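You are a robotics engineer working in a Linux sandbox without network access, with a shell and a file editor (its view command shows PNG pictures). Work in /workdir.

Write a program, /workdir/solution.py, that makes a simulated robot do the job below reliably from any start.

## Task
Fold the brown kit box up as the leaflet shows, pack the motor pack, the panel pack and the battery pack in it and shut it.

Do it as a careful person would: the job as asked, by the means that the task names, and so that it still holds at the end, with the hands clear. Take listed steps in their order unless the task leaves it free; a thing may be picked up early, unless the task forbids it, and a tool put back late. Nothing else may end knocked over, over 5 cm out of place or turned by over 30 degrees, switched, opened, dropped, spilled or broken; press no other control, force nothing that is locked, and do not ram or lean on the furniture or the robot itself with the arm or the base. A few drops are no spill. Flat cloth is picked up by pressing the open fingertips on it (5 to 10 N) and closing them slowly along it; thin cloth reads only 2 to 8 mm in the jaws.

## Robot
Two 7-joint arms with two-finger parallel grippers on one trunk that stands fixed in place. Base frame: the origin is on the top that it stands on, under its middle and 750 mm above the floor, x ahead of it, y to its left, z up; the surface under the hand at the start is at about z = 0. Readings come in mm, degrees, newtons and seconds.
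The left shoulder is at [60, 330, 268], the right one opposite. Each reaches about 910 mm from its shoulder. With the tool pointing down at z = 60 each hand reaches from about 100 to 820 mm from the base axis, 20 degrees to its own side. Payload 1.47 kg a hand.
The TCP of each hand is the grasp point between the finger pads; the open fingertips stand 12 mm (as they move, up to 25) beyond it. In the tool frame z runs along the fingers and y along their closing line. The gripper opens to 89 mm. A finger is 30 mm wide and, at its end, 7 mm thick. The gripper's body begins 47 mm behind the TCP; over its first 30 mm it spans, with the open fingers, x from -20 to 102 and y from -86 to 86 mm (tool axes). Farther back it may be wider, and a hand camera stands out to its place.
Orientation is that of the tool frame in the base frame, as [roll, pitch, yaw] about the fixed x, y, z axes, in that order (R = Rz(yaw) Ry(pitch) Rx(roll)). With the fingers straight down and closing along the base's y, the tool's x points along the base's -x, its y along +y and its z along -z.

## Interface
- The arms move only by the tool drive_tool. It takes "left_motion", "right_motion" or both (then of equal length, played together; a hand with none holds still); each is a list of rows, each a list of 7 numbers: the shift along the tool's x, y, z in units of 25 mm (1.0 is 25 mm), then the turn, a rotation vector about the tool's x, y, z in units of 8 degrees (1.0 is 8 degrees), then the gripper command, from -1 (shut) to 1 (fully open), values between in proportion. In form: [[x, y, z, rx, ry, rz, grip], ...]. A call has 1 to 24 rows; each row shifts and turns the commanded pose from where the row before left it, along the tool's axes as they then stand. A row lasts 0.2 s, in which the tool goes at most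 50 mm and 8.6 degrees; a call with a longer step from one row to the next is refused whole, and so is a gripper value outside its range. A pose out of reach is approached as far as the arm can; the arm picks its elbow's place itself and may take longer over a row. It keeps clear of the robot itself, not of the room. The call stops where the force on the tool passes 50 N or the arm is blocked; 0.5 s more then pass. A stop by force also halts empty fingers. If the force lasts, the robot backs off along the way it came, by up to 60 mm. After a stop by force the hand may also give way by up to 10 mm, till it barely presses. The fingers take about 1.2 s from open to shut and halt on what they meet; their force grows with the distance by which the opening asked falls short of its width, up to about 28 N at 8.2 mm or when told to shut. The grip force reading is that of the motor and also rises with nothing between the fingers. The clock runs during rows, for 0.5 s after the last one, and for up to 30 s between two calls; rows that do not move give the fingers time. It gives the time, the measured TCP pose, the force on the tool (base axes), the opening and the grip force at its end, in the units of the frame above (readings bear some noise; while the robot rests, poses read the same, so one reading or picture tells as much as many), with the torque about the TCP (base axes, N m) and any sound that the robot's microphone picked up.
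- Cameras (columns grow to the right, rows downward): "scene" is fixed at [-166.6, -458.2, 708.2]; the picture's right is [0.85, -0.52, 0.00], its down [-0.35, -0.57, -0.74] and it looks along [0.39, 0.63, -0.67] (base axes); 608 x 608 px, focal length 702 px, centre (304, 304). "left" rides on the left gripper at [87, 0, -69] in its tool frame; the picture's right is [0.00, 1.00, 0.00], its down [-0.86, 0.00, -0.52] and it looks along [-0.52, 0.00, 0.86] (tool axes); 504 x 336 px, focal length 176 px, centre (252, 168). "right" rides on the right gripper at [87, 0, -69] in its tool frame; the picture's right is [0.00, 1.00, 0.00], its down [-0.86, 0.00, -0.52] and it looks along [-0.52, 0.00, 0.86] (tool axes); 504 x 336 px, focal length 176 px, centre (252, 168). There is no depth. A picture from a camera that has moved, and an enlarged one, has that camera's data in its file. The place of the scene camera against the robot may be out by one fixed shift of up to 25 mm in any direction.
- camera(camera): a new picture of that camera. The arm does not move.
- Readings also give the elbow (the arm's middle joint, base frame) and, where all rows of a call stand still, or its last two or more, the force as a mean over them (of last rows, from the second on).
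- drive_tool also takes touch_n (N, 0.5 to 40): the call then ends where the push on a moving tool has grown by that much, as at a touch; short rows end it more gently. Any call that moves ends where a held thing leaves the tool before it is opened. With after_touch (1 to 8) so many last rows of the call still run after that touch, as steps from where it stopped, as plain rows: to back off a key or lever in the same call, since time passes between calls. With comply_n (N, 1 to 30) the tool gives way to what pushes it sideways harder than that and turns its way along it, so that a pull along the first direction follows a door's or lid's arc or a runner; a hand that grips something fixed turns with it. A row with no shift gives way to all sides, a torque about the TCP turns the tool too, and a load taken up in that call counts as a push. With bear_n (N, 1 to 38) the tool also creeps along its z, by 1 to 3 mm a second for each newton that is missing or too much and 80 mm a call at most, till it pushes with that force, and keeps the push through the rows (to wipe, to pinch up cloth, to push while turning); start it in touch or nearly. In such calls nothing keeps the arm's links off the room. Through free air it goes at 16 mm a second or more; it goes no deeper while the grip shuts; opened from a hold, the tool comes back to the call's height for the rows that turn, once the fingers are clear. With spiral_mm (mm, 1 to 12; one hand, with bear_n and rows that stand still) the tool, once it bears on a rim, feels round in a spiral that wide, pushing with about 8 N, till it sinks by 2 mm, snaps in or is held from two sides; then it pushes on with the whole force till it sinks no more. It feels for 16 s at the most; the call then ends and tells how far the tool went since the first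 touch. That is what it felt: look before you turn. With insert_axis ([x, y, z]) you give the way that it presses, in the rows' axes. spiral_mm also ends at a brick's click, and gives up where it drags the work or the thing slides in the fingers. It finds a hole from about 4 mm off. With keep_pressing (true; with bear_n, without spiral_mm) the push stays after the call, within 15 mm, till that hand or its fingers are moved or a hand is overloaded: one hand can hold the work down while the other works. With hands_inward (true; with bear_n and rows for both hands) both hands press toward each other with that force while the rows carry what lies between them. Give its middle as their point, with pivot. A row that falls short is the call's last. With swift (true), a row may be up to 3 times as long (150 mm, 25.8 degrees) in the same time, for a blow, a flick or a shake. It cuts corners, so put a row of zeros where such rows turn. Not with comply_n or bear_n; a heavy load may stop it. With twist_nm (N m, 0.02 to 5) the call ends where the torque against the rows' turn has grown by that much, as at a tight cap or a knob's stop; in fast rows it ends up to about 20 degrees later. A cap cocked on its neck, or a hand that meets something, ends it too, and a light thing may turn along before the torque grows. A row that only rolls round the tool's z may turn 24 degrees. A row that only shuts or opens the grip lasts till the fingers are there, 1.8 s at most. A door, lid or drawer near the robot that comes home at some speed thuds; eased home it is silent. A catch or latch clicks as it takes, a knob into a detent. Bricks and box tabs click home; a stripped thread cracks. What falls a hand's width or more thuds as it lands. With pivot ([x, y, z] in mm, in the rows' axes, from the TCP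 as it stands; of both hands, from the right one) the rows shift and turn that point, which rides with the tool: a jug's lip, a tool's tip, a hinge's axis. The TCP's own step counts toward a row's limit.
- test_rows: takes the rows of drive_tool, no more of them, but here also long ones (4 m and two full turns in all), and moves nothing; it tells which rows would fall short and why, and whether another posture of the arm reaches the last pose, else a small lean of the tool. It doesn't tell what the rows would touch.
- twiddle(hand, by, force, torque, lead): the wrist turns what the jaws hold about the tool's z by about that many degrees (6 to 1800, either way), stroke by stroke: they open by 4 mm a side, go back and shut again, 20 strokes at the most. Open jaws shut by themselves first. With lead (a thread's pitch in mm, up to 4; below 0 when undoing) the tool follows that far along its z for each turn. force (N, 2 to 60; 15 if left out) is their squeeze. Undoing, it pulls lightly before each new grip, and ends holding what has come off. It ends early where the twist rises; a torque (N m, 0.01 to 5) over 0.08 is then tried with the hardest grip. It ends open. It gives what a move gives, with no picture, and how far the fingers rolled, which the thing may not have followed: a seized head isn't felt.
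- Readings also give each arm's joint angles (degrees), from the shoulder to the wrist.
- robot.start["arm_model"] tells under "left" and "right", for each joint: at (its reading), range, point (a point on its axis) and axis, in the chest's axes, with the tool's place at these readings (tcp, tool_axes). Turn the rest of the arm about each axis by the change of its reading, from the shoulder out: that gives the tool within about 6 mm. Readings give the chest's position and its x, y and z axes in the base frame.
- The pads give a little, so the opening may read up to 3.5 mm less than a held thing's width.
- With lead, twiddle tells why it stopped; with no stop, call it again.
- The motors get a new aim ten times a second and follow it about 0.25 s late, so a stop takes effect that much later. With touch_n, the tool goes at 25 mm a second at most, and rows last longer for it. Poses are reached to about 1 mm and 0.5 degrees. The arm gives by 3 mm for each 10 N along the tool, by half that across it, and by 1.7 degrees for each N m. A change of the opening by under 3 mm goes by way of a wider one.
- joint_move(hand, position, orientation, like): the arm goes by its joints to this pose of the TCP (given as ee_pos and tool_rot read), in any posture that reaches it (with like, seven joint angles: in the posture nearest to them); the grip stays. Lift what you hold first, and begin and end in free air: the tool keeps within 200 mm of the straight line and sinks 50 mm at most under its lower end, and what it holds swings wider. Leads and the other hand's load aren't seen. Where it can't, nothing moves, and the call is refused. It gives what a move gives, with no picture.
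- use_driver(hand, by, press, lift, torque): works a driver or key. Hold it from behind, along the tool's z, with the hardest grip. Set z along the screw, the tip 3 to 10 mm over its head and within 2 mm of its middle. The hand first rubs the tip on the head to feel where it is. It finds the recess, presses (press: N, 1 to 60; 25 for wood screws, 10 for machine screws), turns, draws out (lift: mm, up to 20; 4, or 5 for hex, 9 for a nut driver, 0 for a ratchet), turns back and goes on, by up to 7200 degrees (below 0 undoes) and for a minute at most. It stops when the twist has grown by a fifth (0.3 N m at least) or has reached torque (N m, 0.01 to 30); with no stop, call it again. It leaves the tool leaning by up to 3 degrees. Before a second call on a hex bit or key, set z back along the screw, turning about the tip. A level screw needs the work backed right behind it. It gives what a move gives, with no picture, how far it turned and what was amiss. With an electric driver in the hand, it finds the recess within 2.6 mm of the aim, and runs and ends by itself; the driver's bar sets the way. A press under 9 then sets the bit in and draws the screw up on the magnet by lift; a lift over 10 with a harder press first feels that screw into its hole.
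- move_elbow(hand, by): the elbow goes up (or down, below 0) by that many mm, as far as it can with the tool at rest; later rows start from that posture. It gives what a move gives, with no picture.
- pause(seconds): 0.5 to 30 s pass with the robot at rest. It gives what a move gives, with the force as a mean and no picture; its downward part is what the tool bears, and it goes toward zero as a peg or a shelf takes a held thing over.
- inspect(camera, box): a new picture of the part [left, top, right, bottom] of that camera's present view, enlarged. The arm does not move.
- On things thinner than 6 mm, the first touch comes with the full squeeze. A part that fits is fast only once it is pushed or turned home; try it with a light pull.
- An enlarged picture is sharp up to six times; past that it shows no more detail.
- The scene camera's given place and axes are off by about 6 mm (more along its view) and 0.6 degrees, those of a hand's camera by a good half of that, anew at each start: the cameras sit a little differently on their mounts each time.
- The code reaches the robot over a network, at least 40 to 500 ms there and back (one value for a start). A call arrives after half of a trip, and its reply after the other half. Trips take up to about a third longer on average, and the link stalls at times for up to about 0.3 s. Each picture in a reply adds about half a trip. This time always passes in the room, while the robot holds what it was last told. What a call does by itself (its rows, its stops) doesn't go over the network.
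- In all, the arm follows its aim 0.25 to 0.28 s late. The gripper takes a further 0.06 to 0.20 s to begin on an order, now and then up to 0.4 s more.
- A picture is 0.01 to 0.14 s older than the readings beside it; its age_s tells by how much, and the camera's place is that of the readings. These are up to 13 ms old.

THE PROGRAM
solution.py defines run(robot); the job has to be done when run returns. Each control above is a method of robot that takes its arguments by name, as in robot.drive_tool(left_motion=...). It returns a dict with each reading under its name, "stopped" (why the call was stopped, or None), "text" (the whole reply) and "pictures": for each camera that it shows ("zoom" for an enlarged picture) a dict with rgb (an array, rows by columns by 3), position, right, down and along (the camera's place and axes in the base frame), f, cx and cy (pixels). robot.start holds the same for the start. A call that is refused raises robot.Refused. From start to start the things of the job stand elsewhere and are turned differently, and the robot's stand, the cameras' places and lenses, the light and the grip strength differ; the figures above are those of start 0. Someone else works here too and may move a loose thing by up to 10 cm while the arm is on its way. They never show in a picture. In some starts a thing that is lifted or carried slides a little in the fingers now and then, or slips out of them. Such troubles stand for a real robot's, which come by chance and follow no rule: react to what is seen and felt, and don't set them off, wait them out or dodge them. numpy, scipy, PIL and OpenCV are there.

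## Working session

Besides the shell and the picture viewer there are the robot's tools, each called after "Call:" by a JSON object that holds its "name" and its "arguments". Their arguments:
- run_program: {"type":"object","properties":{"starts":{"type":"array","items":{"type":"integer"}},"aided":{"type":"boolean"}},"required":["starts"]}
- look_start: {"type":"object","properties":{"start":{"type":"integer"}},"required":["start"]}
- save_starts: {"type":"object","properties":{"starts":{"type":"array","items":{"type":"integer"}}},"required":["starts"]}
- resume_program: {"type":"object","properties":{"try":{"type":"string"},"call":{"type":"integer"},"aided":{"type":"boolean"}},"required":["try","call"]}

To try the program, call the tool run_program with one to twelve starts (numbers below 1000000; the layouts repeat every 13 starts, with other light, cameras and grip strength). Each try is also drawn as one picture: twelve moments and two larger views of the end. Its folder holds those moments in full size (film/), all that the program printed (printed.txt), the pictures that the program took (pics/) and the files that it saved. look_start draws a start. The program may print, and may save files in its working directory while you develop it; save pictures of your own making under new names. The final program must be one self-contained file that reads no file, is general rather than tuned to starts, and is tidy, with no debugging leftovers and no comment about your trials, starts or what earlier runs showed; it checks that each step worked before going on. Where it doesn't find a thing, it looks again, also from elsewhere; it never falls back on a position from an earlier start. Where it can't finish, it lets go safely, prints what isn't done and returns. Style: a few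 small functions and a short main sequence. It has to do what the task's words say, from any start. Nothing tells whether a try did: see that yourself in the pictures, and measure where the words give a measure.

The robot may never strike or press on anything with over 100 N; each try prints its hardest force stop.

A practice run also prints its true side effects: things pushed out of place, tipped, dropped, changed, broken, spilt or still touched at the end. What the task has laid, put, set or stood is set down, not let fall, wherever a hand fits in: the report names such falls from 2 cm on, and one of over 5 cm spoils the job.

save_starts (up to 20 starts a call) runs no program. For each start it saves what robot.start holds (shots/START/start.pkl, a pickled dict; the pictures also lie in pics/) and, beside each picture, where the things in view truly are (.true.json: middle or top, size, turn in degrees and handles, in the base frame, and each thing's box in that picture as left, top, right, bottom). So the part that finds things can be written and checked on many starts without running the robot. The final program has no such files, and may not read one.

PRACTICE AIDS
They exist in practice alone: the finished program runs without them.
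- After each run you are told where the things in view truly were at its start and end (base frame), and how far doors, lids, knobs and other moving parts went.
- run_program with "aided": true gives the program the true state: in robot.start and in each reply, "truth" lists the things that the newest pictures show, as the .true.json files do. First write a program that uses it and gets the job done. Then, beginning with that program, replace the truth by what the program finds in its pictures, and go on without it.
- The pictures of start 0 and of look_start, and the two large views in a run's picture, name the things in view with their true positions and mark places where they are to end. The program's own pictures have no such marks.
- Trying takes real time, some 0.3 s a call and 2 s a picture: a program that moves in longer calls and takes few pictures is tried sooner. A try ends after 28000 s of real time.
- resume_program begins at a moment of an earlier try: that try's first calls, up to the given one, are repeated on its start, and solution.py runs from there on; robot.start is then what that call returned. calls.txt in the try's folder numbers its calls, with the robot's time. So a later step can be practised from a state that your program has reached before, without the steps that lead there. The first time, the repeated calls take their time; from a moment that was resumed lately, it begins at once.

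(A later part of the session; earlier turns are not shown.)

```bash
cd /workdir; wc -l dev/*.py; cat dev/rig.py dev/dbg.py
```

```text
  220 dev/base.py
   35 dev/cheat.py
   54 dev/dbg.py
   22 dev/e1.py
   23 dev/e2.py
   29 dev/fam.py
   64 dev/fold.py
   24 dev/kin.py
   28 dev/lay.py
   79 dev/lib0.py
   91 dev/lid.py
   15 dev/m.py
   76 dev/main.py
   30 dev/maps.py
   81 dev/packs.py
   24 dev/place.py
    6 dev/pp.py
    2 dev/r.py
   26 dev/reach.py
  165 dev/rig.py
   34 dev/s0.py
   29 dev/s1.py
   29 dev/s2.py
   59 dev/s3.py
   24 dev/s4.py
   22 dev/s5.py
   40 dev/s6.py
   18 dev/sols.py
  191 dev/tray.py
   16 dev/u.py
   11 dev/x1.py
 1567 total
import re
from contextlib import suppress

import numpy as np
from scipy.spatial.transform import Rotation

X, Y, Z = np.eye(3)
WIDE = 89.0                      # the jaws' full opening


class Failed(Exception):
    """A step did not work and cannot be put right."""


def vec(*v):
    return np.array(v, float)


def unit(v):
    return np.asarray(v, float) / np.linalg.norm(v)


def turn(axis, degrees):
    return Rotation.from_rotvec(unit(axis) * np.radians(degrees)).as_matrix()


def sin(degrees):
    return np.sin(np.radians(degrees))


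def cos(degrees):
    return np.cos(np.radians(degrees))


def tool(camera_side, lean_x=0, lean_y=0, spin=0):
    """Tool axes: fingers down, the wrist leaning toward +x and +y by these angles."""
    z = -unit([np.tan(np.radians(lean_x)), np.tan(np.radians(lean_y)), 1])
    x = turn(Z, spin) @ camera_side
    x = unit(x - z * (x @ z))
    return np.stack([x, np.cross(z, x), z], 1)


def tip_length(opening):
    """How far the fingertips stand beyond the TCP; they swing on 55 mm links."""
    return np.sqrt(55 ** 2 - (opening / 2 - 9) ** 2) - 29.9


def at_tip(point, axes, opening, side=None, out=0.0):
    """The pose that puts the middle between the fingertips on a point; with side, the
    inner edge of the fingertip on that side (or the place `out` mm behind that edge)."""
    tcp = point - axes[:, 2] * tip_length(opening)
    if side is not None:
        tcp = tcp - axes[:, 1] * np.sign(axes[:, 1] @ side) * (opening / 2 + out)
    return tcp, axes, opening


def between(a, b, step=40.0, rows=1):
    """Evenly spaced poses from a (left out) to b, each within a row's limits."""
    swing = Rotation.from_matrix(a[1].T @ b[1]).as_rotvec()
    n = int(max(rows, np.ceil(np.linalg.norm(b[0] - a[0]) / step), np.ceil(np.degrees(np.linalg.norm(swing)) / 8.4)))
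    return [(a[0] + (b[0] - a[0]) * t, a[1] @ Rotation.from_rotvec(swing * t).as_matrix(), b[2])
            for t in np.arange(1, n + 1) / n]


def shifted(pose, by, opening=None):
    return pose[0] + by, pose[1], pose[2] if opening is None else opening


class Frame:
    """A frame on the table; y may be mirrored."""

    def __init__(self, x=0.0, y=0.0, yaw=0.0, mirror=1):
        self.origin, self.yaw, self.mirror = vec(x, y, 0), yaw, mirror
        self.flip = np.diag([1.0, mirror, 1.0])
        self.axes = turn(Z, yaw) @ self.flip

    def out(self, pose):
        return self.origin + self.axes @ pose[0], self.axes @ pose[1] @ self.flip, pose[2]

    def into(self, pose):
        return self.axes.T @ (pose[0] - self.origin), self.axes.T @ pose[1] @ self.flip, pose[2]


class Rig:
    """The two arms. Poses are (TCP, tool axes, opening) in self.frame."""

    def __init__(self, robot):
        self.robot, self.reply, self.frame = robot, robot.start, Frame()
        self.side, self.carrying, self.clicks = {'N': 'left', 'F': 'right'}, False, 0
        self.aim = {side: self.read(side) for side in ('left', 'right')}

    def read(self, side):
        axes = Rotation.from_euler('xyz', self.reply[side + '_tool_rot'], degrees=True).as_matrix()
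        return vec(*self.reply[side + '_ee_pos']), axes, self.reply[side + '_opening']

    def pose(self, hand):
        return self.frame.into(self.read(self.side[hand]))

    def goal(self, hand):
        return self.frame.into(self.aim[self.side[hand]])

    def force(self, hand):
        return self.frame.axes.T @ vec(*self.reply[self.side[hand] + '_contact_force'])

    def joints(self, hand):
        return vec(*self.reply[self.side[hand] + '_joint angles'])

    def rows(self, side, path):
        rows, (p, r, _) = [], self.aim[side]
        for q, s, opening in path:
            swing = np.degrees(Rotation.from_matrix(r.T @ s).as_rotvec())
            grip = np.clip(2 * opening / WIDE - 1, -1, 1)
            rows.append([float(v) for v in (*(r.T @ (q - p) / 25), *(swing / 8), grip)])
            p, r = q, s
        return rows

    def move(self, step=40.0, options=None, **routes):
        """Takes each named hand through its poses; two hands keep in step. False if stopped."""
        here = {hand: self.goal(hand) for hand in routes}
        paths = {self.side[hand]: [] for hand in routes}
        for i in range(max(map(len, routes.values()))):
            there = {hand: route[min(i, len(route) - 1)] for hand, route in routes.items()}
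            n = max(len(between(here[hand], there[hand], step)) for hand in routes)
            for hand in routes:
                paths[self.side[hand]] += map(self.frame.out, between(here[hand], there[hand], step, n))
            here = there
        while any(paths.values()):
            motions = {side + '_motion': self.rows(side, path[:24]) for side, path in paths.items()}
            self.reply = self.robot.drive_tool(**motions, **(options or {}))
            stopped = self.reply['stopped']
            self.clicks += sum(heard.count('click') for heard in re.findall(r'heard: (.*)', self.reply['text']))
            short = [float(mm) for mm in re.findall(r'short by ([\d.]+) mm', self.reply['text'])]
            for side, path in paths.items():
                self.aim[side] = path[:24][-1]
                if stopped or options or np.linalg.norm(self.reply[side + '_contact_force']) < 2:
                    self.aim[side] = self.read(side)[:2] + self.aim[side][2:]
            if stopped:
                self.aim = {side: self.read(side)[:2] + aim[2:] for side, aim in self.aim.items()}
            if max(short, default=0) > 6:
                raise Failed('a pose was out of reach')
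            if stopped and 'left the tool' in stopped and not self.carrying:
                row = int(re.search(r'row (\d+)', stopped).group(1))
                paths = {side: between(self.aim[side], path[row - 1], rows=3) + path[row:] for side, path in paths.items()}
            elif stopped and (not options or 'as was asked' not in stopped):
                raise Failed(stopped)
            elif stopped:
                return False
            else:
                paths = {side: path[24:] for side, path in paths.items()}
        return True

    def press(self, hand, by):
        """Shifts the aim of a hand that is in touch with something."""
        pose = shifted(self.goal(hand), by)
        self.move(**{hand: [pose]})
        self.aim[self.side[hand]] = self.frame.out(pose)

    def swing(self, hand, pose, like=None):
        """Goes by the joints, in the posture nearest to `like`."""
        side = self.side[hand]
        p, r, _ = self.frame.out(pose)
        self.reply = self.robot.joint_move(
            hand=side, position=p.tolist(), orientation=Rotation.from_matrix(r).as_euler('xyz', degrees=True).tolist(),
            **({'like': list(like)} if like is not None else {}))
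        self.aim[side] = self.read(side)[:2] + self.aim[side][2:]
import json
np.set_printoptions(precision=1, suppress=True, linewidth=220)
_log=open('log.txt','w'); _looks=open('looks.jsonl','w')
def log(*a):
    _log.write(' '.join(str(x) for x in a)+'\n'); _log.flush()
_seen={}; _last=['']
def truth(rig):
    T={t['name'].replace('brown kit box ',''):t for t in rig.reply.get('truth',[])}; _seen.update(T); return T
def true_angles(rig,T):
    m=1 if cos(_seen['brown kit box']['yaw'])>0 else -1; A={}
    for n,t in T.items():
        if 'now' in t:
            w=n.replace('lid wing','wing').replace('lid flap','flap').split()
            if w[0] in('left','right'): w[0]='far' if (w[0]=='right')==(m>0) else 'near'
            A[' '.join(w)]=t['now']
    return A
def angles(rig):
    T=truth(rig); m=rig.frame.mirror
    if 'brown kit box' not in _seen: return ''
    A=true_angles(rig,_seen); old=getattr(rig,'_A',{}); rig._A={**old}
    s=''
    for n,a in sorted(A.items()):
        if abs(a-old.get(n,0))>2.5:
            s+=f" {''.join(x[0] for x in n.split()) if ' ' in n else n}{'g' if 'wing' in n else ''}={a:.0f}"; rig._A[n]=a
    if 'brown kit box' in T:
        t=T['brown kit box']; c=rig.frame.axes.T@(vec(*t['centre'])-rig.frame.origin); dy=wrap(t['yaw']-rig.frame.yaw-(180 if m<0 else 0))
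        s+=f" box{np.round(c).astype(int)} {dy*m:.0f}"+(f" t{t['tilt']}" if t['tilt'] else '')
    return s
def st(rig,tag,hands='NF',j=False):
    if tag=='home' and j==1 and rig.pose(hands)[0][2]>200: return
    s=''
    if tag=='state': rig._A={}
    for h in hands:
        p=rig.pose(h); s+=f" {h}{p[0]} e{p[0]-rig.goal(h)[0]} F{np.round(rig.force(h)).astype(int)} o{p[2]:.0f}"
        if j: s+=f" j{np.round(rig.joints(h)).astype(int)}"
    log(tag,f"{rig.reply['time']:.0f}s",s,angles(rig))
def record(rig,tag,pics,**more):
    import inspect
    truth(rig)
    _looks.write(json.dumps(dict(tag=tag,by=[f.function for f in inspect.stack()[2:7]],time=rig.reply['time'],mirror=rig.frame.mirror,truth=_seen,
        pics={k:[float(v) for v in p['position']] for k,p in pics.items()},**more))+'\n'); _looks.flush()
class Count:
    def __init__(s,r,n=0): s.r=r; s.n=n; s.start=r.start; s.Refused=r.Refused
    def __getattr__(s,k):
        f=getattr(s.r,k)
        def g(**a):
            s.n+=1
            r=f(**a)
            for l in r.get('text','').split('\n') if k not in('camera','inspect','test_rows') else []:
                if l and not l.startswith(('stops so','time','left_','right_','chest','left joints','right joints')) and 'changed by as much' not in l: log('   !',s.n,l.replace('; the commanded pose is now the measured one','')[:200])
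            return r
        return g
_init=Rig.__init__
Rig.__init__=lambda s,r:_init(s,Count(r))
```

```bash
cd /workdir; cat dev/base.py dev/cheat.py
```

```text
PARK, PARK_JOINTS = (290, 330, 330), (60, -50, -40, 130, -30, 90, 45)
LOOK_JOINTS = (62, -5, 12, 125, -5, 45, -10)


def up(pose, height):
    return shifted(pose, Z * height)


def jaws(pose, opening):
    return pose[0], pose[1], opening


def about(pose, point, axis, degrees):
    swing = turn(axis, degrees)
    return point + swing @ (pose[0] - point), swing @ pose[1], pose[2]


def poke(point, normal, axes):
    """The pose in which the shut fingers touch a panel at a point; normal points at them."""
    half = axes[:, :2] @ (vec(15, 7) * np.clip(5 * normal @ axes[:, :2], -1, 1))
    return at_tip(point + half, axes, 0)


def bench(rig, point, axes, opening=0):
    """A pose given in the (mirrored) base frame, in the box's frame."""
    return rig.frame.into(Frame(mirror=rig.frame.mirror).out(at_tip(vec(*point), axes, opening)))


def spot(rig, x, y, yaw):
    return Frame(x, y * rig.frame.mirror, yaw * rig.frame.mirror, rig.frame.mirror)


def wrap(degrees):
    return (degrees + 180) % 360 - 180


def azimuth(v):
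    return np.degrees(np.arctan2(v[1], v[0]))


def arm_base(rig, hand):
    return rig.frame.axes.T @ (vec(60, 330 if rig.side[hand] == 'left' else -330, 0) - rig.frame.origin)


def route(rig, hand, pose):
    """Poses that swing round the arm's base to a pose, and never turn the camera past that base."""
    base, ahead = arm_base(rig, hand), azimuth(rig.frame.axes.T @ X)

    def polar(p, r, _):
        bearing = wrap(azimuth(p - base) - ahead) + ahead
        camera = wrap(azimuth(r[:, 0] - r[:, 2] * r[2, 0] / r[2, 2]) - bearing) + bearing
        return vec(bearing, np.hypot(*(p - base)[:2]), p[2], camera, *np.degrees(np.arctan(r[:2, 2] / r[2, 2])))
    a, b = polar(*rig.goal(hand)), polar(*pose)
    n = int(max(abs(b - a)[[0, 3]]) // 25) + 1
    return [(base + vec(r * cos(bearing), r * sin(bearing), z), tool(X, lean_x, lean_y, camera), pose[2])
            for bearing, r, z, camera, lean_x, lean_y in np.linspace(a, b, n + 1)[1:]]


def travel(rig, hand, pose):
    rig.move(**{hand: route(rig, hand, pose)})


def approach(rig, hand, pose, clear=60, then=()):
    """Sets the jaws, goes over the pose and comes straight down on it."""
    here = jaws(rig.goal(hand), pose[2])
    rig.move(**{hand: [here, *route(rig, hand, up(pose, max(clear, here[0][2] - pose[0][2]))), pose, *then]})


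def lean_on(rig, hand, way, force, stiffness):
    """Pushes that way till the push is that hard."""
    for _ in range(7):
        push = -rig.force(hand) @ way
        if push > force - 1.5:
            st(rig, 'lean', hand, 1)
            return
        step = max(1, (force - push) / stiffness)
        rig.press(hand, way * step)
        stiffness = np.clip((-rig.force(hand) @ way - push) / step, 2.2, 6)
    if -rig.force(hand) @ way < force / 2:
        raise Failed('the card gives way')


def hold(rig, hand, point, axes, force=23, against=0 * Z):
    """Presses the card down with the shut fingertips, braced against a coming push."""
    pose = at_tip(vec(*point), axes, 0)
    approach(rig, hand, up(pose, 13), 45)
    if rig.move(options={'touch_n': 3}, **{hand: [up(pose, -6)]}):
        raise Failed('there is nothing to hold down')
    for _ in range(7):
        wrong = rig.force(hand) - force * (Z + 0.3 * against)
        if abs(wrong).max() < 2.5:
            break
        rig.press(hand, wrong / vec(2.8, 2.8, 4.5))
    st(rig, 'hold', hand, 1)


def let_go(rig, hand, height=90):
    """Takes the load off without dragging the card, and rises."""
    here = jaws(rig.pose(hand), rig.goal(hand)[2])
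    rig.move(**{hand: [here, up(here, 3), up(here, 25), up(here, height)]})


def pinch(rig, hand, point, axes, opening=50, clear=70):
    pose = at_tip(vec(*point), axes, 0)
    approach(rig, hand, jaws(pose, opening), clear, [pose, pose, pose])
    st(rig, 'pinched', hand, 1)
    check_card(rig, hand)


def check_card(rig, hand, layers=1):
    if not 3 * layers - 2 < rig.pose(hand)[2] < 3 * layers + 5:
        raise Failed('the jaws missed the card')


def unpinch(rig, hand, opening=40, height=80):
    pose = jaws(rig.goal(hand), opening)
    rig.move(**{hand: [pose, pose, up(pose, height)]})


def go_home(rig):
    """N out of the way; F over the box, where its camera sees all of it."""
    homes = {'N': (bench(rig, PARK, tool(X), WIDE), PARK_JOINTS),
             'F': (bench(rig, (np.clip(rig.frame.origin[0], 130, 190), 70, 220), tool(Y, 0, -18), WIDE), LOOK_JOINTS)}
    for hand, (home, joints) in homes.items():
        here = rig.goal(hand)
        if np.linalg.norm(here[0] - home[0]) > 20 or abs(here[1] - home[1]).max() > 0.2:
            here = up(here, max(0, home[0][2] - here[0][2]))
            rig.move(**{hand: [here]})
            travel(rig, hand, home)
        st(rig, 'home', hand, 1)
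        if abs(rig.joints(hand) - joints).max() > 30:
            rig.swing(hand, home, joints)
            st(rig, 'reset', hand, 1)


def make_room(rig):
    travel(rig, 'F', bench(rig, (275, -230, 230), tool(X), WIDE))


def back_off(rig):
    """Eases off whatever the hands hold or press, and lifts them clear."""
    rig.carrying = False
    for hand in 'NF':
        here = rig.pose(hand)
        if here[0][2] < 200:
            loose = jaws(here, min(WIDE, here[2] + 12))
            for pose in (loose, shifted(loose, -20 * here[1][:, 2]), shifted(loose, -80 * here[1][:, 2])):
                with suppress(Failed):
                    rig.move(step=10, **{hand: [pose, pose]})


class Panel:
    """A panel that lies flat; the pad of the outer finger lifts it by its free edge."""

    def __init__(self, rig, hand, hinge, out, length, camera, lean=(0, 0)):
        self.rig, self.hand, self.hinge, self.out, self.length = rig, hand, hinge, out, length
        self.axes = lambda outward: tool(camera, *(outward * out[:2] + lean))

    def go(self, *poses, **more):
        self.rig.move(**{self.hand: list(poses)}, **more)

    def point(self, angle, r):
        return self.hinge + self.out * (r * cos(angle) + 1.5 * sin(angle)) + Z * (r * sin(angle) - 1.5 * cos(angle))

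    def edge(self, angle, inward=0, down=0, opening=45):
        return at_tip(self.point(angle, self.length) - self.out * inward - Z * down, self.axes(5), opening, self.out)

    def face(self, angle, opening=24):
        return at_tip(self.point(angle, self.length - 11), self.axes(15), opening, self.out)

    def crack(self, force=14, first=30):
        """Lifts the edge by friction till the crease gives and the panel stays off the table."""
        rig, hand, edge = self.rig, self.hand, self.edge
        start = up(edge(0, -9), 15 * abs(self.axes(5)[2, 0]))
        approach(rig, hand, up(start, 8), 50, [up(start, 3), up(start, -2)])
        st(rig, 'table', hand, 1)
        high = rig.pose(hand)[0][2] - edge(0)[0][2]
        self.go(edge(0, -9, -high), edge(0, 6, -high), step=4)
        lean_on(rig, hand, -self.out, force, 2.2)
        more = (edge(0)[0] - rig.goal(hand)[0]) @ self.out
        off = (edge(0)[0] - rig.pose(hand)[0]) @ self.out - 1.5
        log('  high %.1f off %.1f more %.1f' % (high, off, more))
        self.hinge = self.hinge - self.out * off
        self.go(*[edge(a, more, -high) for a in np.linspace(0, first, 6)[1:]])
        st(rig, 'first', hand)
        if rig.force(hand) @ self.out < 4:
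            raise Failed('the edge slipped off the pad')
        off = (edge(first)[0] - rig.pose(hand)[0]) @ self.out - 3
        log('  off %.1f' % off)
        self.hinge = self.hinge - self.out * off
        self.go(edge(first, -2), edge(15, -4, -high), edge(10, -5, -high), edge(10, -5, min(7, self.length * sin(10)) - high))
        self.high = high
        st(rig, 'released', hand)

    def fold(self, top=162, force=0):
        """Folds it well past upright, since it springs back about half the way."""
        self.crack()
        self.go(*[self.edge(a, 2.5, np.interp(a, [12, 30, 50, 80], [7 - self.high, 7, 7, 11]), 45 if a < 55 else 34) for a in np.arange(12, 81, 6)],
                *[self.face(a) for a in [*range(90, top, 8), top, top]])
        st(self.rig, 'folded', self.hand, 1)
        if force:
            lean_on(self.rig, self.hand, -Z, force, 2.6)
        self.go(*[self.face(a) for a in range(top - 12, 70, -12)], self.face(70, 40), up(self.face(70, 40), 70))
        st(self.rig, 'left', self.hand)


def fold_ear(rig, side, end, axes, start=None, z=14):
    """Sweeps an ear round till it lies along its side wall; axes gives the tool's axes at an angle."""
    def at(angle, off=0):
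        along, normal = vec(-side * sin(angle), end * cos(angle), 0), vec(side * cos(angle), end * sin(angle), 0)
        return poke(vec(side * 98, end * 68.2, z) + along * np.interp(angle, [20, 60], [30, 38]) + normal * (1.5 + off),
                    normal, axes(angle))
    start = start or [at(0, 18)]
    approach(rig, 'F', start[0], 55)
    rig.move(step=10, F=[*start, at(0)])
    st(rig, 'beside', 'F', 1)
    rig.move(F=[at(a) for a in [*range(10, 61, 10), *range(72, 150, 12), 152, 152]])
    st(rig, 'ear in', 'F', 1)
    rig.move(F=[*[at(a) for a in range(135, 55, -15)], up(at(60), 55)])
    st(rig, 'ear out', 'F')
BACK = vec(0, 71.7, 1.5)
def shoot(rig,*cams):
    P={}
    for c in cams:
        r=rig.robot.camera(camera=rig.side.get(c,c)); P.update(r['pictures']); rig.reply={**rig.reply,'truth':r.get('truth',[])}; truth(rig)
    return P
def true_frame(rig):
    truth(rig); t=_seen['brown kit box']; m=1 if cos(t['yaw'])>0 else -1
    rig.frame=Frame(t['centre'][0],t['centre'][1],wrap(t['yaw']-(180 if m<0 else 0)),m)
    rig.side={'N':'left','F':'right'} if m>0 else {'N':'right','F':'left'}
    rig.angle={**getattr(rig,'angle',{}),**true_angles(rig,_seen)}
def locate_blank(rig):
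    import collections
    P=shoot(rig,'scene','N','F'); true_frame(rig); record(rig,'locate',P)
    for n in ('far side','near side','far front ear','near front ear','far back ear','near back ear','front wall','wall top','inner wall','back wall','lid','flap','near wing','far wing'): rig.angle.setdefault(n,0)
def look(rig,*panels,only='NF'):
    P=shoot(rig,*only); true_frame(rig); record(rig,'look',P,panels=panels)
class Pack:
    def __init__(s,middle,along,size): s.middle,s.along,s.size=middle,along,size
    def corners(s): return s.middle+np.array([[a,b,c] for a in(-.5,.5) for b in(-.5,.5) for c in(-.5,.5)])*s.size@np.array([s.along,np.cross(Z,s.along),Z])
def find_pack(rig,name):
    P=shoot(rig,'F'); record(rig,'pack',P,name=name)
    if name not in _seen: return None
    t=_seen[name]; p=Pack(rig.frame.axes.T@(vec(*t['centre'])-rig.frame.origin),rig.frame.axes.T@vec(cos(t['yaw']),sin(t['yaw']),0),vec(*PACKS[name][0]))
    log(name,p.middle,round(azimuth(p.along)),t['tilt']); return p
def search_pack(rig,name):
    if name=='motor pack':
        fly(rig,bench(rig,(250,-170,220),tool(X,spin=20),WIDE)); find_pack(rig,name)
        if 'pack board' not in _seen or abs(_seen['pack board']['centre'][1])>400:
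            fly(rig,bench(rig,(210,-520,220),tool(X,spin=-50),WIDE))
    p=find_pack(rig,name)
    if p is None: raise Failed('unseen')
    return p
def free_place(rig):
    return bench(rig,(258,-325,0),tool(X))[0]*vec(1,1,0)
```

```bash
cd /workdir; cat dev/tray.py dev/lid.py
```

```text
FLAT, TRAY, EARS, LID, PACKING = (108, 146, 0), (188, 148, 7), (185, 58, 0), (172, -20, 0), (186, 43, 0)


def drag_blank(rig, way):
    """Slides the flat blank with a finger on its floor."""
    far = np.linalg.norm(way)
    way = way / far * min(1.15 * far + 3, 190)
    point = np.clip(bench(rig, (150, 60, 0), tool(X))[0] - way, (-70, -50, 3), (70, 50, 3))
    hold(rig, 'F', point, tool(Y, 0, 14 * max(0, unit(way)[1])), 13)
    rig.move(step=8, F=[shifted(rig.goal('F'), way)])
    st(rig, 'dragged', 'F')
    let_go(rig, 'F', 60)


def carry(rig, hand, to, tilt):
    """Slides the box by its far side; with tilt, its front is lifted on the way."""
    if hand == 'F':
        pinch(rig, 'F', (96.3, 0, 14), tool(Y), 60)
    else:
        make_room(rig)
        pinch(rig, 'N', (96.3, 25, 14), tool(-Y), 40)
    here, new = rig.goal(hand), spot(rig, *to)
    raised = about(here, BACK, X, -tilt)
    rig.move(step=15, **{hand: [raised, rig.frame.into(new.out(raised)), rig.frame.into(new.out(here))]})
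    rig.frame = new
    st(rig, 'carried', hand, 1)
    unpinch(rig, hand, 40, 90)


def bring(rig, place):
    """Gets the box to the place where the next step has room."""
    for _ in range(6):
        there = spot(rig, *place)
        way = rig.frame.axes.T @ (there.origin - rig.frame.origin)
        flat = rig.angle['far side'] < 45
        log('bring', way, wrap(there.yaw - rig.frame.yaw))
        if np.linalg.norm(way) < 13 and (place == FLAT or abs(wrap(there.yaw - rig.frame.yaw)) < 5):
            return
        if flat:
            attempt(rig, drag_blank, way)
        else:
            attempt(rig, carry, 'F' if rig.angle['near side'] < 45 else 'N', place, 6 if place == LID else 0)
        look_round(rig)
    raise Failed('the box does not slide to its place')


def far_side(rig):
    yaw = wrap(rig.frame.yaw) * rig.frame.mirror
    point, axes, _ = bench(rig, (44, 112, 120), tool(-X, -6, -10, min(yaw, 0)))
    travel(rig, 'F', bench(rig, (250, 0, 180), tool(Y), 45))
    rig.swing('N', bench(rig, (330, 330, 330), tool(-Y)), [0, -20, 0, 120, 0, 70, -90])
    rig.move(N=[bench(rig, (220, 170, 226), tool(-X, spin=45)), (point, axes, 0)])
    hold(rig, 'N', (*(point + axes[:, 2] * tip_length(0))[:2], 3), axes, against=-X)
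    if rig.angle['far side'] < 55:
        Panel(rig, 'F', vec(96.3, -10, 1.5), X, 48.7, Y).fold()
        look(rig, 'far side')
    for end, name in ((-1, 'far front ear'), (1, 'far back ear')):
        if rig.angle[name] < 55:
            fold_ear(rig, 1, end, lambda a: tool(Y, 8), [at_tip(vec(139, end * 110, 14), tool(Y, 8), 0)])
    let_go(rig, 'N', 120)
    rig.move(F=[at_tip(vec(130, -130, 160), tool(Y), 45)])
    rig.move(N=[bench(rig, (220, 170, 226), tool(-X, spin=45)), bench(rig, (330, 330, 330), tool(-Y))])


def near_side(rig):
    make_room(rig)
    hold(rig, 'N', (55, 5, 3), tool(X, 10, spin=20), against=X)
    travel(rig, 'F', at_tip(vec(-30, -150, 130), tool(Y), 45))
    rig.move(F=[at_tip(vec(-90, -40, 120), tool(Y), 45)])
    if rig.angle['near side'] < 55:
        Panel(rig, 'F', vec(-96.3, -5, 1.5), -X, 48.7, Y).fold()
    look(rig, 'near side')
    fold_ear(rig, -1, -1, lambda a: tool(Y, np.interp(a, [60, 110], [-12, 6]), np.interp(a, [25, 45, 65, 80], [20, 10, 2, 0])),
             [at_tip(vec(*p), tool(Y, -12, 20), 0) for p in ((-130, -75, 45), (-122, -78, 14), (-114, -100, 14))])
    let_go(rig, 'N')


def front_wall(rig):
    travel(rig, 'F', at_tip(vec(55, -160, 120), tool(-X), 45))
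    hold(rig, 'N', (66, 42, 3), tool(X, 8), against=Y)
    look(rig)
    off = 0

    def edge(angle, r, wall=0):
        slope = lambda a: vec(0, -cos(a), sin(a))
        return vec(55, off - 71.5, 1.5) + 47.8 * slope(wall) + 7 * slope((angle + wall) / 2) + r * slope(angle)

    def pad(angle, r, down=0, opening=45):
        return at_tip(edge(angle, r) - Z * down, tool(-X, 0, -5), opening, -Y)

    def grip(wall, opening=0):
        return jaws(at_tip(edge(90, 24, wall), tool(-X), 0), opening)
    start = pad(0, 55.7, 1.5)
    rig.move(F=[up(start, 8), up(start, 3), start])
    rig.move(step=4, F=[pad(0, 42.7, 1.5)])
    lean_on(rig, 'F', Y, 13, 2.2)
    more = rig.goal('F')[0][1] - rig.pose('F')[0][1] + 1.5
    off = rig.pose('F')[0][1] - pad(0, 48.7)[0][1] - 1.5
    log('off', off, 'more', more)
    rig.move(F=[pad(a, 48.7 - more * np.interp(a, [20, 65], [1, .55]), 1.5) for a in (5, 12, 22, 33, 44, 55, 66)])
    st(rig, 'curled', 'F')
    rig.move(F=[pad(50, 56), pad(30, 56), pad(0, 56, -2)])
    st(rig, 'released', 'F')
    rig.move(F=[pad(a, 47.5, np.interp(a, [50, 80], [9, 16]), np.interp(a, [50, 80], [45, 20])) for a in np.arange(14, 91, 7.6)])
    rig.move(F=[grip(0)] * 3)
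    st(rig, 'pinched', 'F')
    check_card(rig, 'F')
    rig.move(F=[grip(a) for a in range(8, 89, 8)])
    st(rig, 'up', 'F')
    rig.move(F=[grip(75), grip(60), grip(60, 40), shifted(grip(60, 40), vec(0, -15, 70))])
    st(rig, 'back', 'F')
    let_go(rig, 'N')


def roll_wall(rig):
    travel(rig, 'F', at_tip(vec(-36, -150, 160), tool(Y), 0))
    pinch(rig, 'N', (96.3, 35, 14), tool(Y))
    look(rig)

    def go(tag, *steps, step=10):
        rig.move(step=step, F=[at_tip(vec(-36, y - 15, z), tool(Y, lean), opening, X) for y, z, opening, lean in steps])
        st(rig, tag, 'F')
    go('before', (-165, 130, 0, 0), (-165, 55, 0, 0), step=40)
    go('up', (-110, 58, 0, 0), (-80, 64, 0, 0), (-62, 65, 20, 0), step=12)
    go('astride', *[(-60, 64, 89, 0)] * 3, (-59, 62, 89, -16))
    go('side in', (-58, 61, 80, -17), (-58, 60, 72, -18), (-58, 59, 65, -18))
    go('press', (-55, 56, 64, -16), (-52, 52, 63, -13), (-51, 48, 63, -11), step=2)
    unpinch(rig, 'N', 30, 70)
    lock_tabs(rig)
    unpinch(rig, 'N', 30, 80)
    rig.move(F=[up(rig.goal('F'), 14)])
    unpinch(rig, 'F', 89, 70)


def lock_tabs(rig):

    def astride(y, z, gap=2):
        return at_tip(vec(55, y, z), tool(X), y + 73 + gap, Y)

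    def on_wall(angle, r, gap=2):
        return astride(-65 + r * sin(angle) - 1.5 * cos(angle), 50 + r * cos(angle) + 1.5 * sin(angle), gap)
    travel(rig, 'N', up(on_wall(80, 38, 10), 70))
    look(rig)
    approach(rig, 'N', on_wall(80, 38, 10), 50)
    rig.move(step=5, N=[on_wall(a, r) for a, r in ((100, 38), (115, 39), (130, 40), (140, 42))])
    st(rig, 'roll')
    eased = jaws(up(rig.pose('F'), 3), rig.goal('F')[2])
    rig.move(F=[eased])
    rig.move(step=3, N=[astride(-37, 12), astride(-39, 5.5), astride(-46, 5.5, 0), astride(-54, 6.5, 0), astride(-62, 8, 0)])
    st(rig, 'deep')
    pose, rig.clicks = rig.goal('N'), 0
    for _ in range(7):
        rig.move(N=[jaws(pose, 0), *[jaws(up(pose, 2), 0)] * 3])
        st(rig, 'squeezed')
        home = rig.pose('N')[2] < 12
        rig.move(N=[*[jaws(up(pose, 2), 11)] * 3, jaws(pose, 11)])
        st(rig, 'loose')
        if not home:
            continue
        lean_on(rig, 'F', -Z, 28, 2.6)
        if rig.clicks >= 2:
            return
        rig.move(F=[eased])
    raise Failed('the tabs do not click')


def squeeze_ear(rig, hand, side, axes):
    """Pinches a back ear flat against its side wall, so that it stays turned in."""
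    def at(angle, opening):
        point = vec(side * (96.3 - 38 * sin(angle) + 1.5 * cos(angle)), 83.2 + 38 * cos(angle) + 1.5 * sin(angle), 14)
        return at_tip(point, axes, opening, -side * X)
    arc = [at(55, 44), at(75, 44), at(95, 44), at(115, 42), at(135, 34), at(155, 23)]
    shut = at_tip(vec(side * 94, 46, 14), axes, 0)
    approach(rig, hand, arc[0], 55)
    st(rig, 'behind', hand, 1)
    rig.move(step=10, **{hand: [*arc, shut, shut, shut]})
    st(rig, 'squeezed', hand, 1)
    rig.move(step=10, **{hand: [jaws(shut, 23), *arc[::-1], up(arc[0], 60)]})
    st(rig, 'left', hand)


def back_ears(rig):
    hold(rig, 'F', (-50, -25, 3), tool(Y, 0, -5), 15)
    squeeze_ear(rig, 'N', 1, tool(-Y))
    pinch(rig, 'N', (96.3, 25, 14), tool(-Y), 40)
    let_go(rig, 'F', 110)
    look(rig)
    if rig.angle['near back ear'] < 55:
        fold_ear(rig, -1, 1, lambda a: tool(Y, 0, np.interp(a, [30, 80], [-12, 0])), z=16)
    squeeze_ear(rig, 'F', -1, tool(Y, 0, -8))
    unpinch(rig, 'N', 40, 90)
def near_wing(rig):
    make_room(rig)
    hold(rig, 'N', (60, 186, 3), tool(X, 8), against=X)
    travel(rig, 'F', at_tip(vec(-50, 0, 130), tool(Y, 0, -15), 45))
    rig.move(F=[at_tip(vec(-90, 130, 120), tool(Y, 0, -15), 45)])
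    Panel(rig, 'F', vec(-92, 190, 1.5), -X, 40, Y, (0, -15)).fold(178, 10)
    let_go(rig, 'N')


def far_wing(rig):
    hold(rig, 'F', (-55, 186, 3), tool(-X, -5), against=-X)
    Panel(rig, 'N', vec(92, 190, 1.5), X, 40, -Y).fold(178, 10)
    let_go(rig, 'F')


def fold_flap(rig):
    hold(rig, 'F', (40, 132, 3), tool(X, 0, -8), against=-Y)
    Panel(rig, 'N', vec(52, 252.6, 1.5), Y, 39.9, X, (10, 0)).fold(125)
    let_go(rig, 'F')


def slope(angle):
    return vec(0, cos(angle), sin(angle))


def lid_point(angle, r, off=1.5):
    """A point on the lid's outer face; the back wall takes the first 90 degrees."""
    return BACK + 48.2 * slope(min(angle, 90)) + r * slope(angle) + off * slope(angle - 90) + X * 50


def behind_lid(angle):
    down = np.interp(angle, [12, 45, 90], [5, 12, 34])
    return at_tip(lid_point(angle, 132.7) - Z * down, tool(X, np.interp(angle, [50, 80], [10, 0])), 80, Y)


def raise_lid(rig, start):
    approach(rig, 'N', shifted(behind_lid(start), Y * 16), 70)
    st(rig, 'behind', 'N', 1)
    rig.move(step=15, N=[behind_lid(a) for a in range(start, 91, 6)])
    st(rig, 'upright')


def back_wall(rig):
    hold(rig, 'F', (-40, -25, 3), tool(X, 0, -5), 15)
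    if rig.angle['back wall'] < 12:
        pinch(rig, 'N', (52, 252.6, 14), tool(X, 10), 56, 60)
        start = rig.goal('N')

        def at(angle):
            return shifted(about(start, vec(0, 252.6, 1.5), X, max(0, angle - 40) * .6), 180.9 * (slope(angle) - Y))
        rig.move(step=20, N=[at(a) for a in range(5, 66, 5)])
        st(rig, 'lifted', 'N')
        rig.move(N=[at(a) for a in range(60, 19, -8)])
        unpinch(rig, 'N', 80, 60)
        st(rig, 'let go', 'N')
    raise_lid(rig, 12)
    rig.move(N=[shifted(behind_lid(90), -4 * Y)] * 8)
    st(rig, 'held', 'N')
    rig.move(step=20, N=[*[behind_lid(a) for a in range(84, 29, -6)], *[shifted(behind_lid(30), vec(0, 16, z)) for z in (0, 120)]])
    let_go(rig, 'F')


def shut_lid(rig):
    hold(rig, 'F', (-55, -70, 55), tool(X, 0, -17), 12)

    def face(angle, lean=0, opening=80):
        return at_tip(lid_point(angle, 98), tool(X, 0, lean), opening, Y)

    def straddle(angle, flap):
        span = lid_point(angle, 98) - lid_point(angle, 132.7, 0) - 25 * slope(angle + flap) - 1.5 * slope(angle + flap - 90)
        return face(angle, -azimuth(span[1:]), np.linalg.norm(span))
    raise_lid(rig, 30)
    rig.move(step=15, N=[face(a, (a - 90) * .2) for a in range(96, 127, 6)])
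    st(rig, 'over', 'NF', 1)
    here = jaws(rig.pose('F'), 0)
    rig.move(F=[here, up(here, 14), shifted(here, vec(30, -40, 50))])
    make_room(rig)
    st(rig, 'F gone', 'N')
    look(rig)
    rig.move(step=15, N=[face(133, 11), face(140, 15), face(140, 17, 68), straddle(140, 55), straddle(140, 55)])
    st(rig, 'astride', 'N')
    for a, f in ((143, 70), (147, 85), (153, 100), (159, 114), (163, 114), (167, 114)):
        rig.move(step=6, N=[straddle(a, f)])
        st(rig, f'{a} {f}', 'N')
    rig.move(step=6, N=[straddle(167, 100), straddle(167, 85), straddle(167, 60), face(168, 6, 56)])
    st(rig, 'released', 'N')
    rig.move(step=4, N=[face(175, 6, 56), face(181, 6, 56)])
    st(rig, 'home', 'N', 1)
    rig.move(step=10, N=[up(rig.goal('N'), 20), up(rig.goal('N'), 100)])
```

```bash
cd /workdir; cat dev/packs.py dev/main.py; cat dev/b.sh dev/sum.sh dev/lg.sh; ls
```

```text
PACKS = {'motor pack': ((62, 40, 28), (-40, -24)), 'panel pack': ((74, 52, 18), (41, -5)), 'battery pack': ((56, 33, 19), (-40, 26))}


def fly(rig, pose):
    """Takes F to a pose; past the front of its own base it goes high and close."""
    def beyond(p):
        return (rig.frame.axes @ (p[0] - arm_base(rig, 'F')))[1] * rig.frame.mirror < 0
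    here = jaws(rig.goal('F'), pose[2])
    if beyond(pose) != beyond(here):
        rig.move(F=[up(here, max(0, 220 - here[0][2]))])
        travel(rig, 'F', jaws(bench(rig, (280, -330, 200), tool(X)), pose[2]))
        travel(rig, 'F', up(pose, max(0, 180 - pose[0][2])))
    travel(rig, 'F', pose)


def grip_for(rig, pack):
    """The pose that grips a pack across its width, leaning so far that the arm has room."""
    away = pack.middle - arm_base(rig, 'F')
    along = pack.along * np.sign(pack.along @ away)
    lean = next((a for a in range(0, 26, 2) if np.hypot(*(away + along * 248 * sin(a))[:2]) > 235), 26)
    low = max(4 + 15 * sin(lean), pack.size[2] - 15)
    point = pack.middle + Z * (low - pack.size[2] / 2)
    return at_tip(point, turn(Z, azimuth(along)) @ tool(X, lean), pack.size[1]), lean, low


def move_pack(rig, name, place):
    pack = search_pack(rig, name)
    for height in (100, 45, 45, 45):
        grip, lean, low = grip_for(rig, pack)
        fly(rig, jaws(up(grip, height), WIDE if height > 50 else pack.size[1] + 26))
        before, pack = pack, find_pack(rig, name)
        if pack is None:
            raise Failed(f'the {name} is gone')
        if height < 50 and np.linalg.norm(pack.middle - before.middle) < 4:
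            break
    grip, lean, low = grip_for(rig, pack)
    log(name, 'lean', lean)
    rig.move(F=[jaws(up(grip, 28), pack.size[1] + 26)])
    if not rig.move(options={'touch_n': 4}, F=[jaws(grip, pack.size[1] + 26)]):
        raise Failed(f'the fingers landed on something beside the {name}')
    rig.move(F=[jaws(grip, 0)] * 3)
    st(rig, 'gripped', 'F', 1)
    if abs(rig.pose('F')[2] - pack.size[1]) > 5:
        raise Failed(f'the jaws missed the {name}')
    there = jaws(at_tip(place + Z * low, tool(X, lean), pack.size[1]), 0)
    rig.carrying = True
    rig.move(F=[up(rig.goal('F'), 66 - pack.middle[2] + pack.size[2] / 2)])
    fly(rig, up(there, 66 - place[2]))
    look(rig)
    rig.move(F=[up(there, 14)])
    st(rig, 'over', 'F', 1)
    rig.move(options={'touch_n': 3}, F=[up(there, -4)])
    st(rig, 'down', 'F')
    rig.carrying = False
    unpinch(rig, 'F', pack.size[1] + 7, 110)


def clear_the_way(rig):
    """Sets aside any pack that lies where the box is to go for its lid."""
    for name in PACKS:
        pack = find_pack(rig, name)
        if pack is not None:
            corners = (pack.corners() @ rig.frame.axes.T + rig.frame.origin - spot(rig, *LID).origin) * vec(1, rig.frame.mirror, 1)
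            if ((abs(corners[:, 0]) < 108) & (corners[:, 1] > -81)).any():
                log('in the way', name)
                move_pack(rig, name, free_place(rig))


def pack_box(rig):
    for name, (_, place) in PACKS.items():
        if not packed(rig, name):
            move_pack(rig, name, vec(*place, 3))
            if not packed(rig, name):
                raise Failed(f'the {name} does not lie right')


def packed(rig, name):
    pack = find_pack(rig, name)
    return pack is not None and (abs(pack.corners() - vec(0, 5, 18)) < vec(89, 63, 19)).all()


def attempt(rig, action, *arguments):
    """Tries an action; where it goes wrong, the hands back off."""
    try:
        action(rig, *arguments)
        return True
    except (Failed, rig.robot.Refused) as trouble:
        print(f'{action.__name__}: {trouble}')
        log('TROUBLE', action.__name__, trouble); st(rig, 'at', j=1)
        back_off(rig)
        return False


def look_round(rig, *panels):
    go_home(rig)
    look(rig, *panels)


def find_blank(rig):
    rig.move(**{hand: [up(rig.goal(hand), max(1, 350 - rig.goal(hand)[0][2]))] for hand in 'NF'})
    for hand, mirror in (('N', 1), ('F', -1)):
        rig.swing(hand, Frame(mirror=mirror).out(at_tip(vec(*PARK), tool(X), WIDE)), PARK_JOINTS)
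    locate_blank(rig)
    look_round(rig)


def survey(rig):
    """Shows each hand camera the blank from three sides, which tells how it sits on its mount."""
    for hand, point, spins in (('F', (190, 30, 170), (90, 10, -70)), ('N', (250, 210, 190), (70, -10, -90))):
        for spin in spins:
            travel(rig, hand, bench(rig, point, tool(X, spin=spin), WIDE))
            look(rig, only=hand)
        if hand == 'F':
            make_room(rig)


STEPS = (
    (survey, FLAT, {}),
    (far_side, FLAT, {'far side': 55, 'far front ear': 55, 'far back ear': 55}),
    (near_side, TRAY, {'near side': 55, 'near front ear': 55}),
    (front_wall, TRAY, {'front wall': 20}),
    (roll_wall, TRAY, {'front wall': 80, 'inner wall': 80}),
    (back_ears, EARS, {'near back ear': 70}),
    (clear_the_way, EARS, {}),
    (near_wing, LID, {'near wing': 75}),
    (far_wing, LID, {'far wing': 75}),
    (fold_flap, LID, {'flap': 45}),
    (back_wall, LID, {'back wall': 15}),
    (pack_box, PACKING, {}),
    (shut_lid, PACKING, {'back wall': 80, 'lid': 84}),
)


def achieve(rig, step, place, least):
    """Does a step, and again if the panels it folds do not stand at their least angles."""
    for _ in range(3):
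        bring(rig, place)
        went_well = attempt(rig, step)
        look_round(rig, *least)
        if went_well and all(rig.angle[panel] >= angle for panel, angle in least.items()):
            log('====', step.__name__, 'done, calls', rig.robot.n); st(rig, 'state', '')
            return
        log('AGAIN', step.__name__); st(rig, 'state', '')
    raise Failed(f'{step.__name__} did not work')


def run(robot):
    rig, left = Rig(robot), list(STEPS)
    try:
        find_blank(rig)
        while left:
            achieve(rig, *left[0])
            left.pop(0)
    except (Failed, robot.Refused) as trouble:
        back_off(rig)
        print(f'Stopped: {trouble}. Not done:', ', '.join(step.__name__.replace('_', ' ') for step, _, _ in left))
        log('FAILED', trouble); st(rig, 'at', j=1)
#!/bin/bash
cd /workdir; dev/mk.sh dev/rig.py dev/dbg.py ${1:-dev/cheat.py} dev/base.py dev/tray.py dev/lid.py dev/packs.py dev/main.py; python3 -c "import os;os.chdir('/tmp');exec(open('/workdir/solution.py').read())"; python3 -m pyflakes solution.py 2>/dev/null | head
#!/bin/bash
cd /workdir; for d in $(ls -d runs/$1*| sort -V); do echo "## $d $(grep '====' $d/log.txt | tail -1)"; grep -B1 -A1 -E 'FAILED|TROUBLE|AGAIN' $d/log.txt | grep -v '^--' | grep -v '^   !' | sed 's/ e\[[^]]*\]//g; s/  */ /g' | cut -c1-${2:-240} | head -${3:-8}; grep -q Traceback $d/printed.txt && tail -4 $d/printed.txt; grep -A1 'shut_lid done' $d/log.txt | tail -1; done; date
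#!/bin/bash
# lg.sh run [from-regex] [to-regex] [width]
cd /workdir; d=$(ls -d runs/$1*|head -1); echo "## $d"; grep -v '^keys' $d/log.txt | sed 's/ e\[[^]]*\]//g; s/  */ /g' | sed -n "/${2:-.}/,/${3:-zzzz}/p" | cut -c1-${4:-230}
__pycache__
dev
pics
runs
shots
solution.py
start0
```

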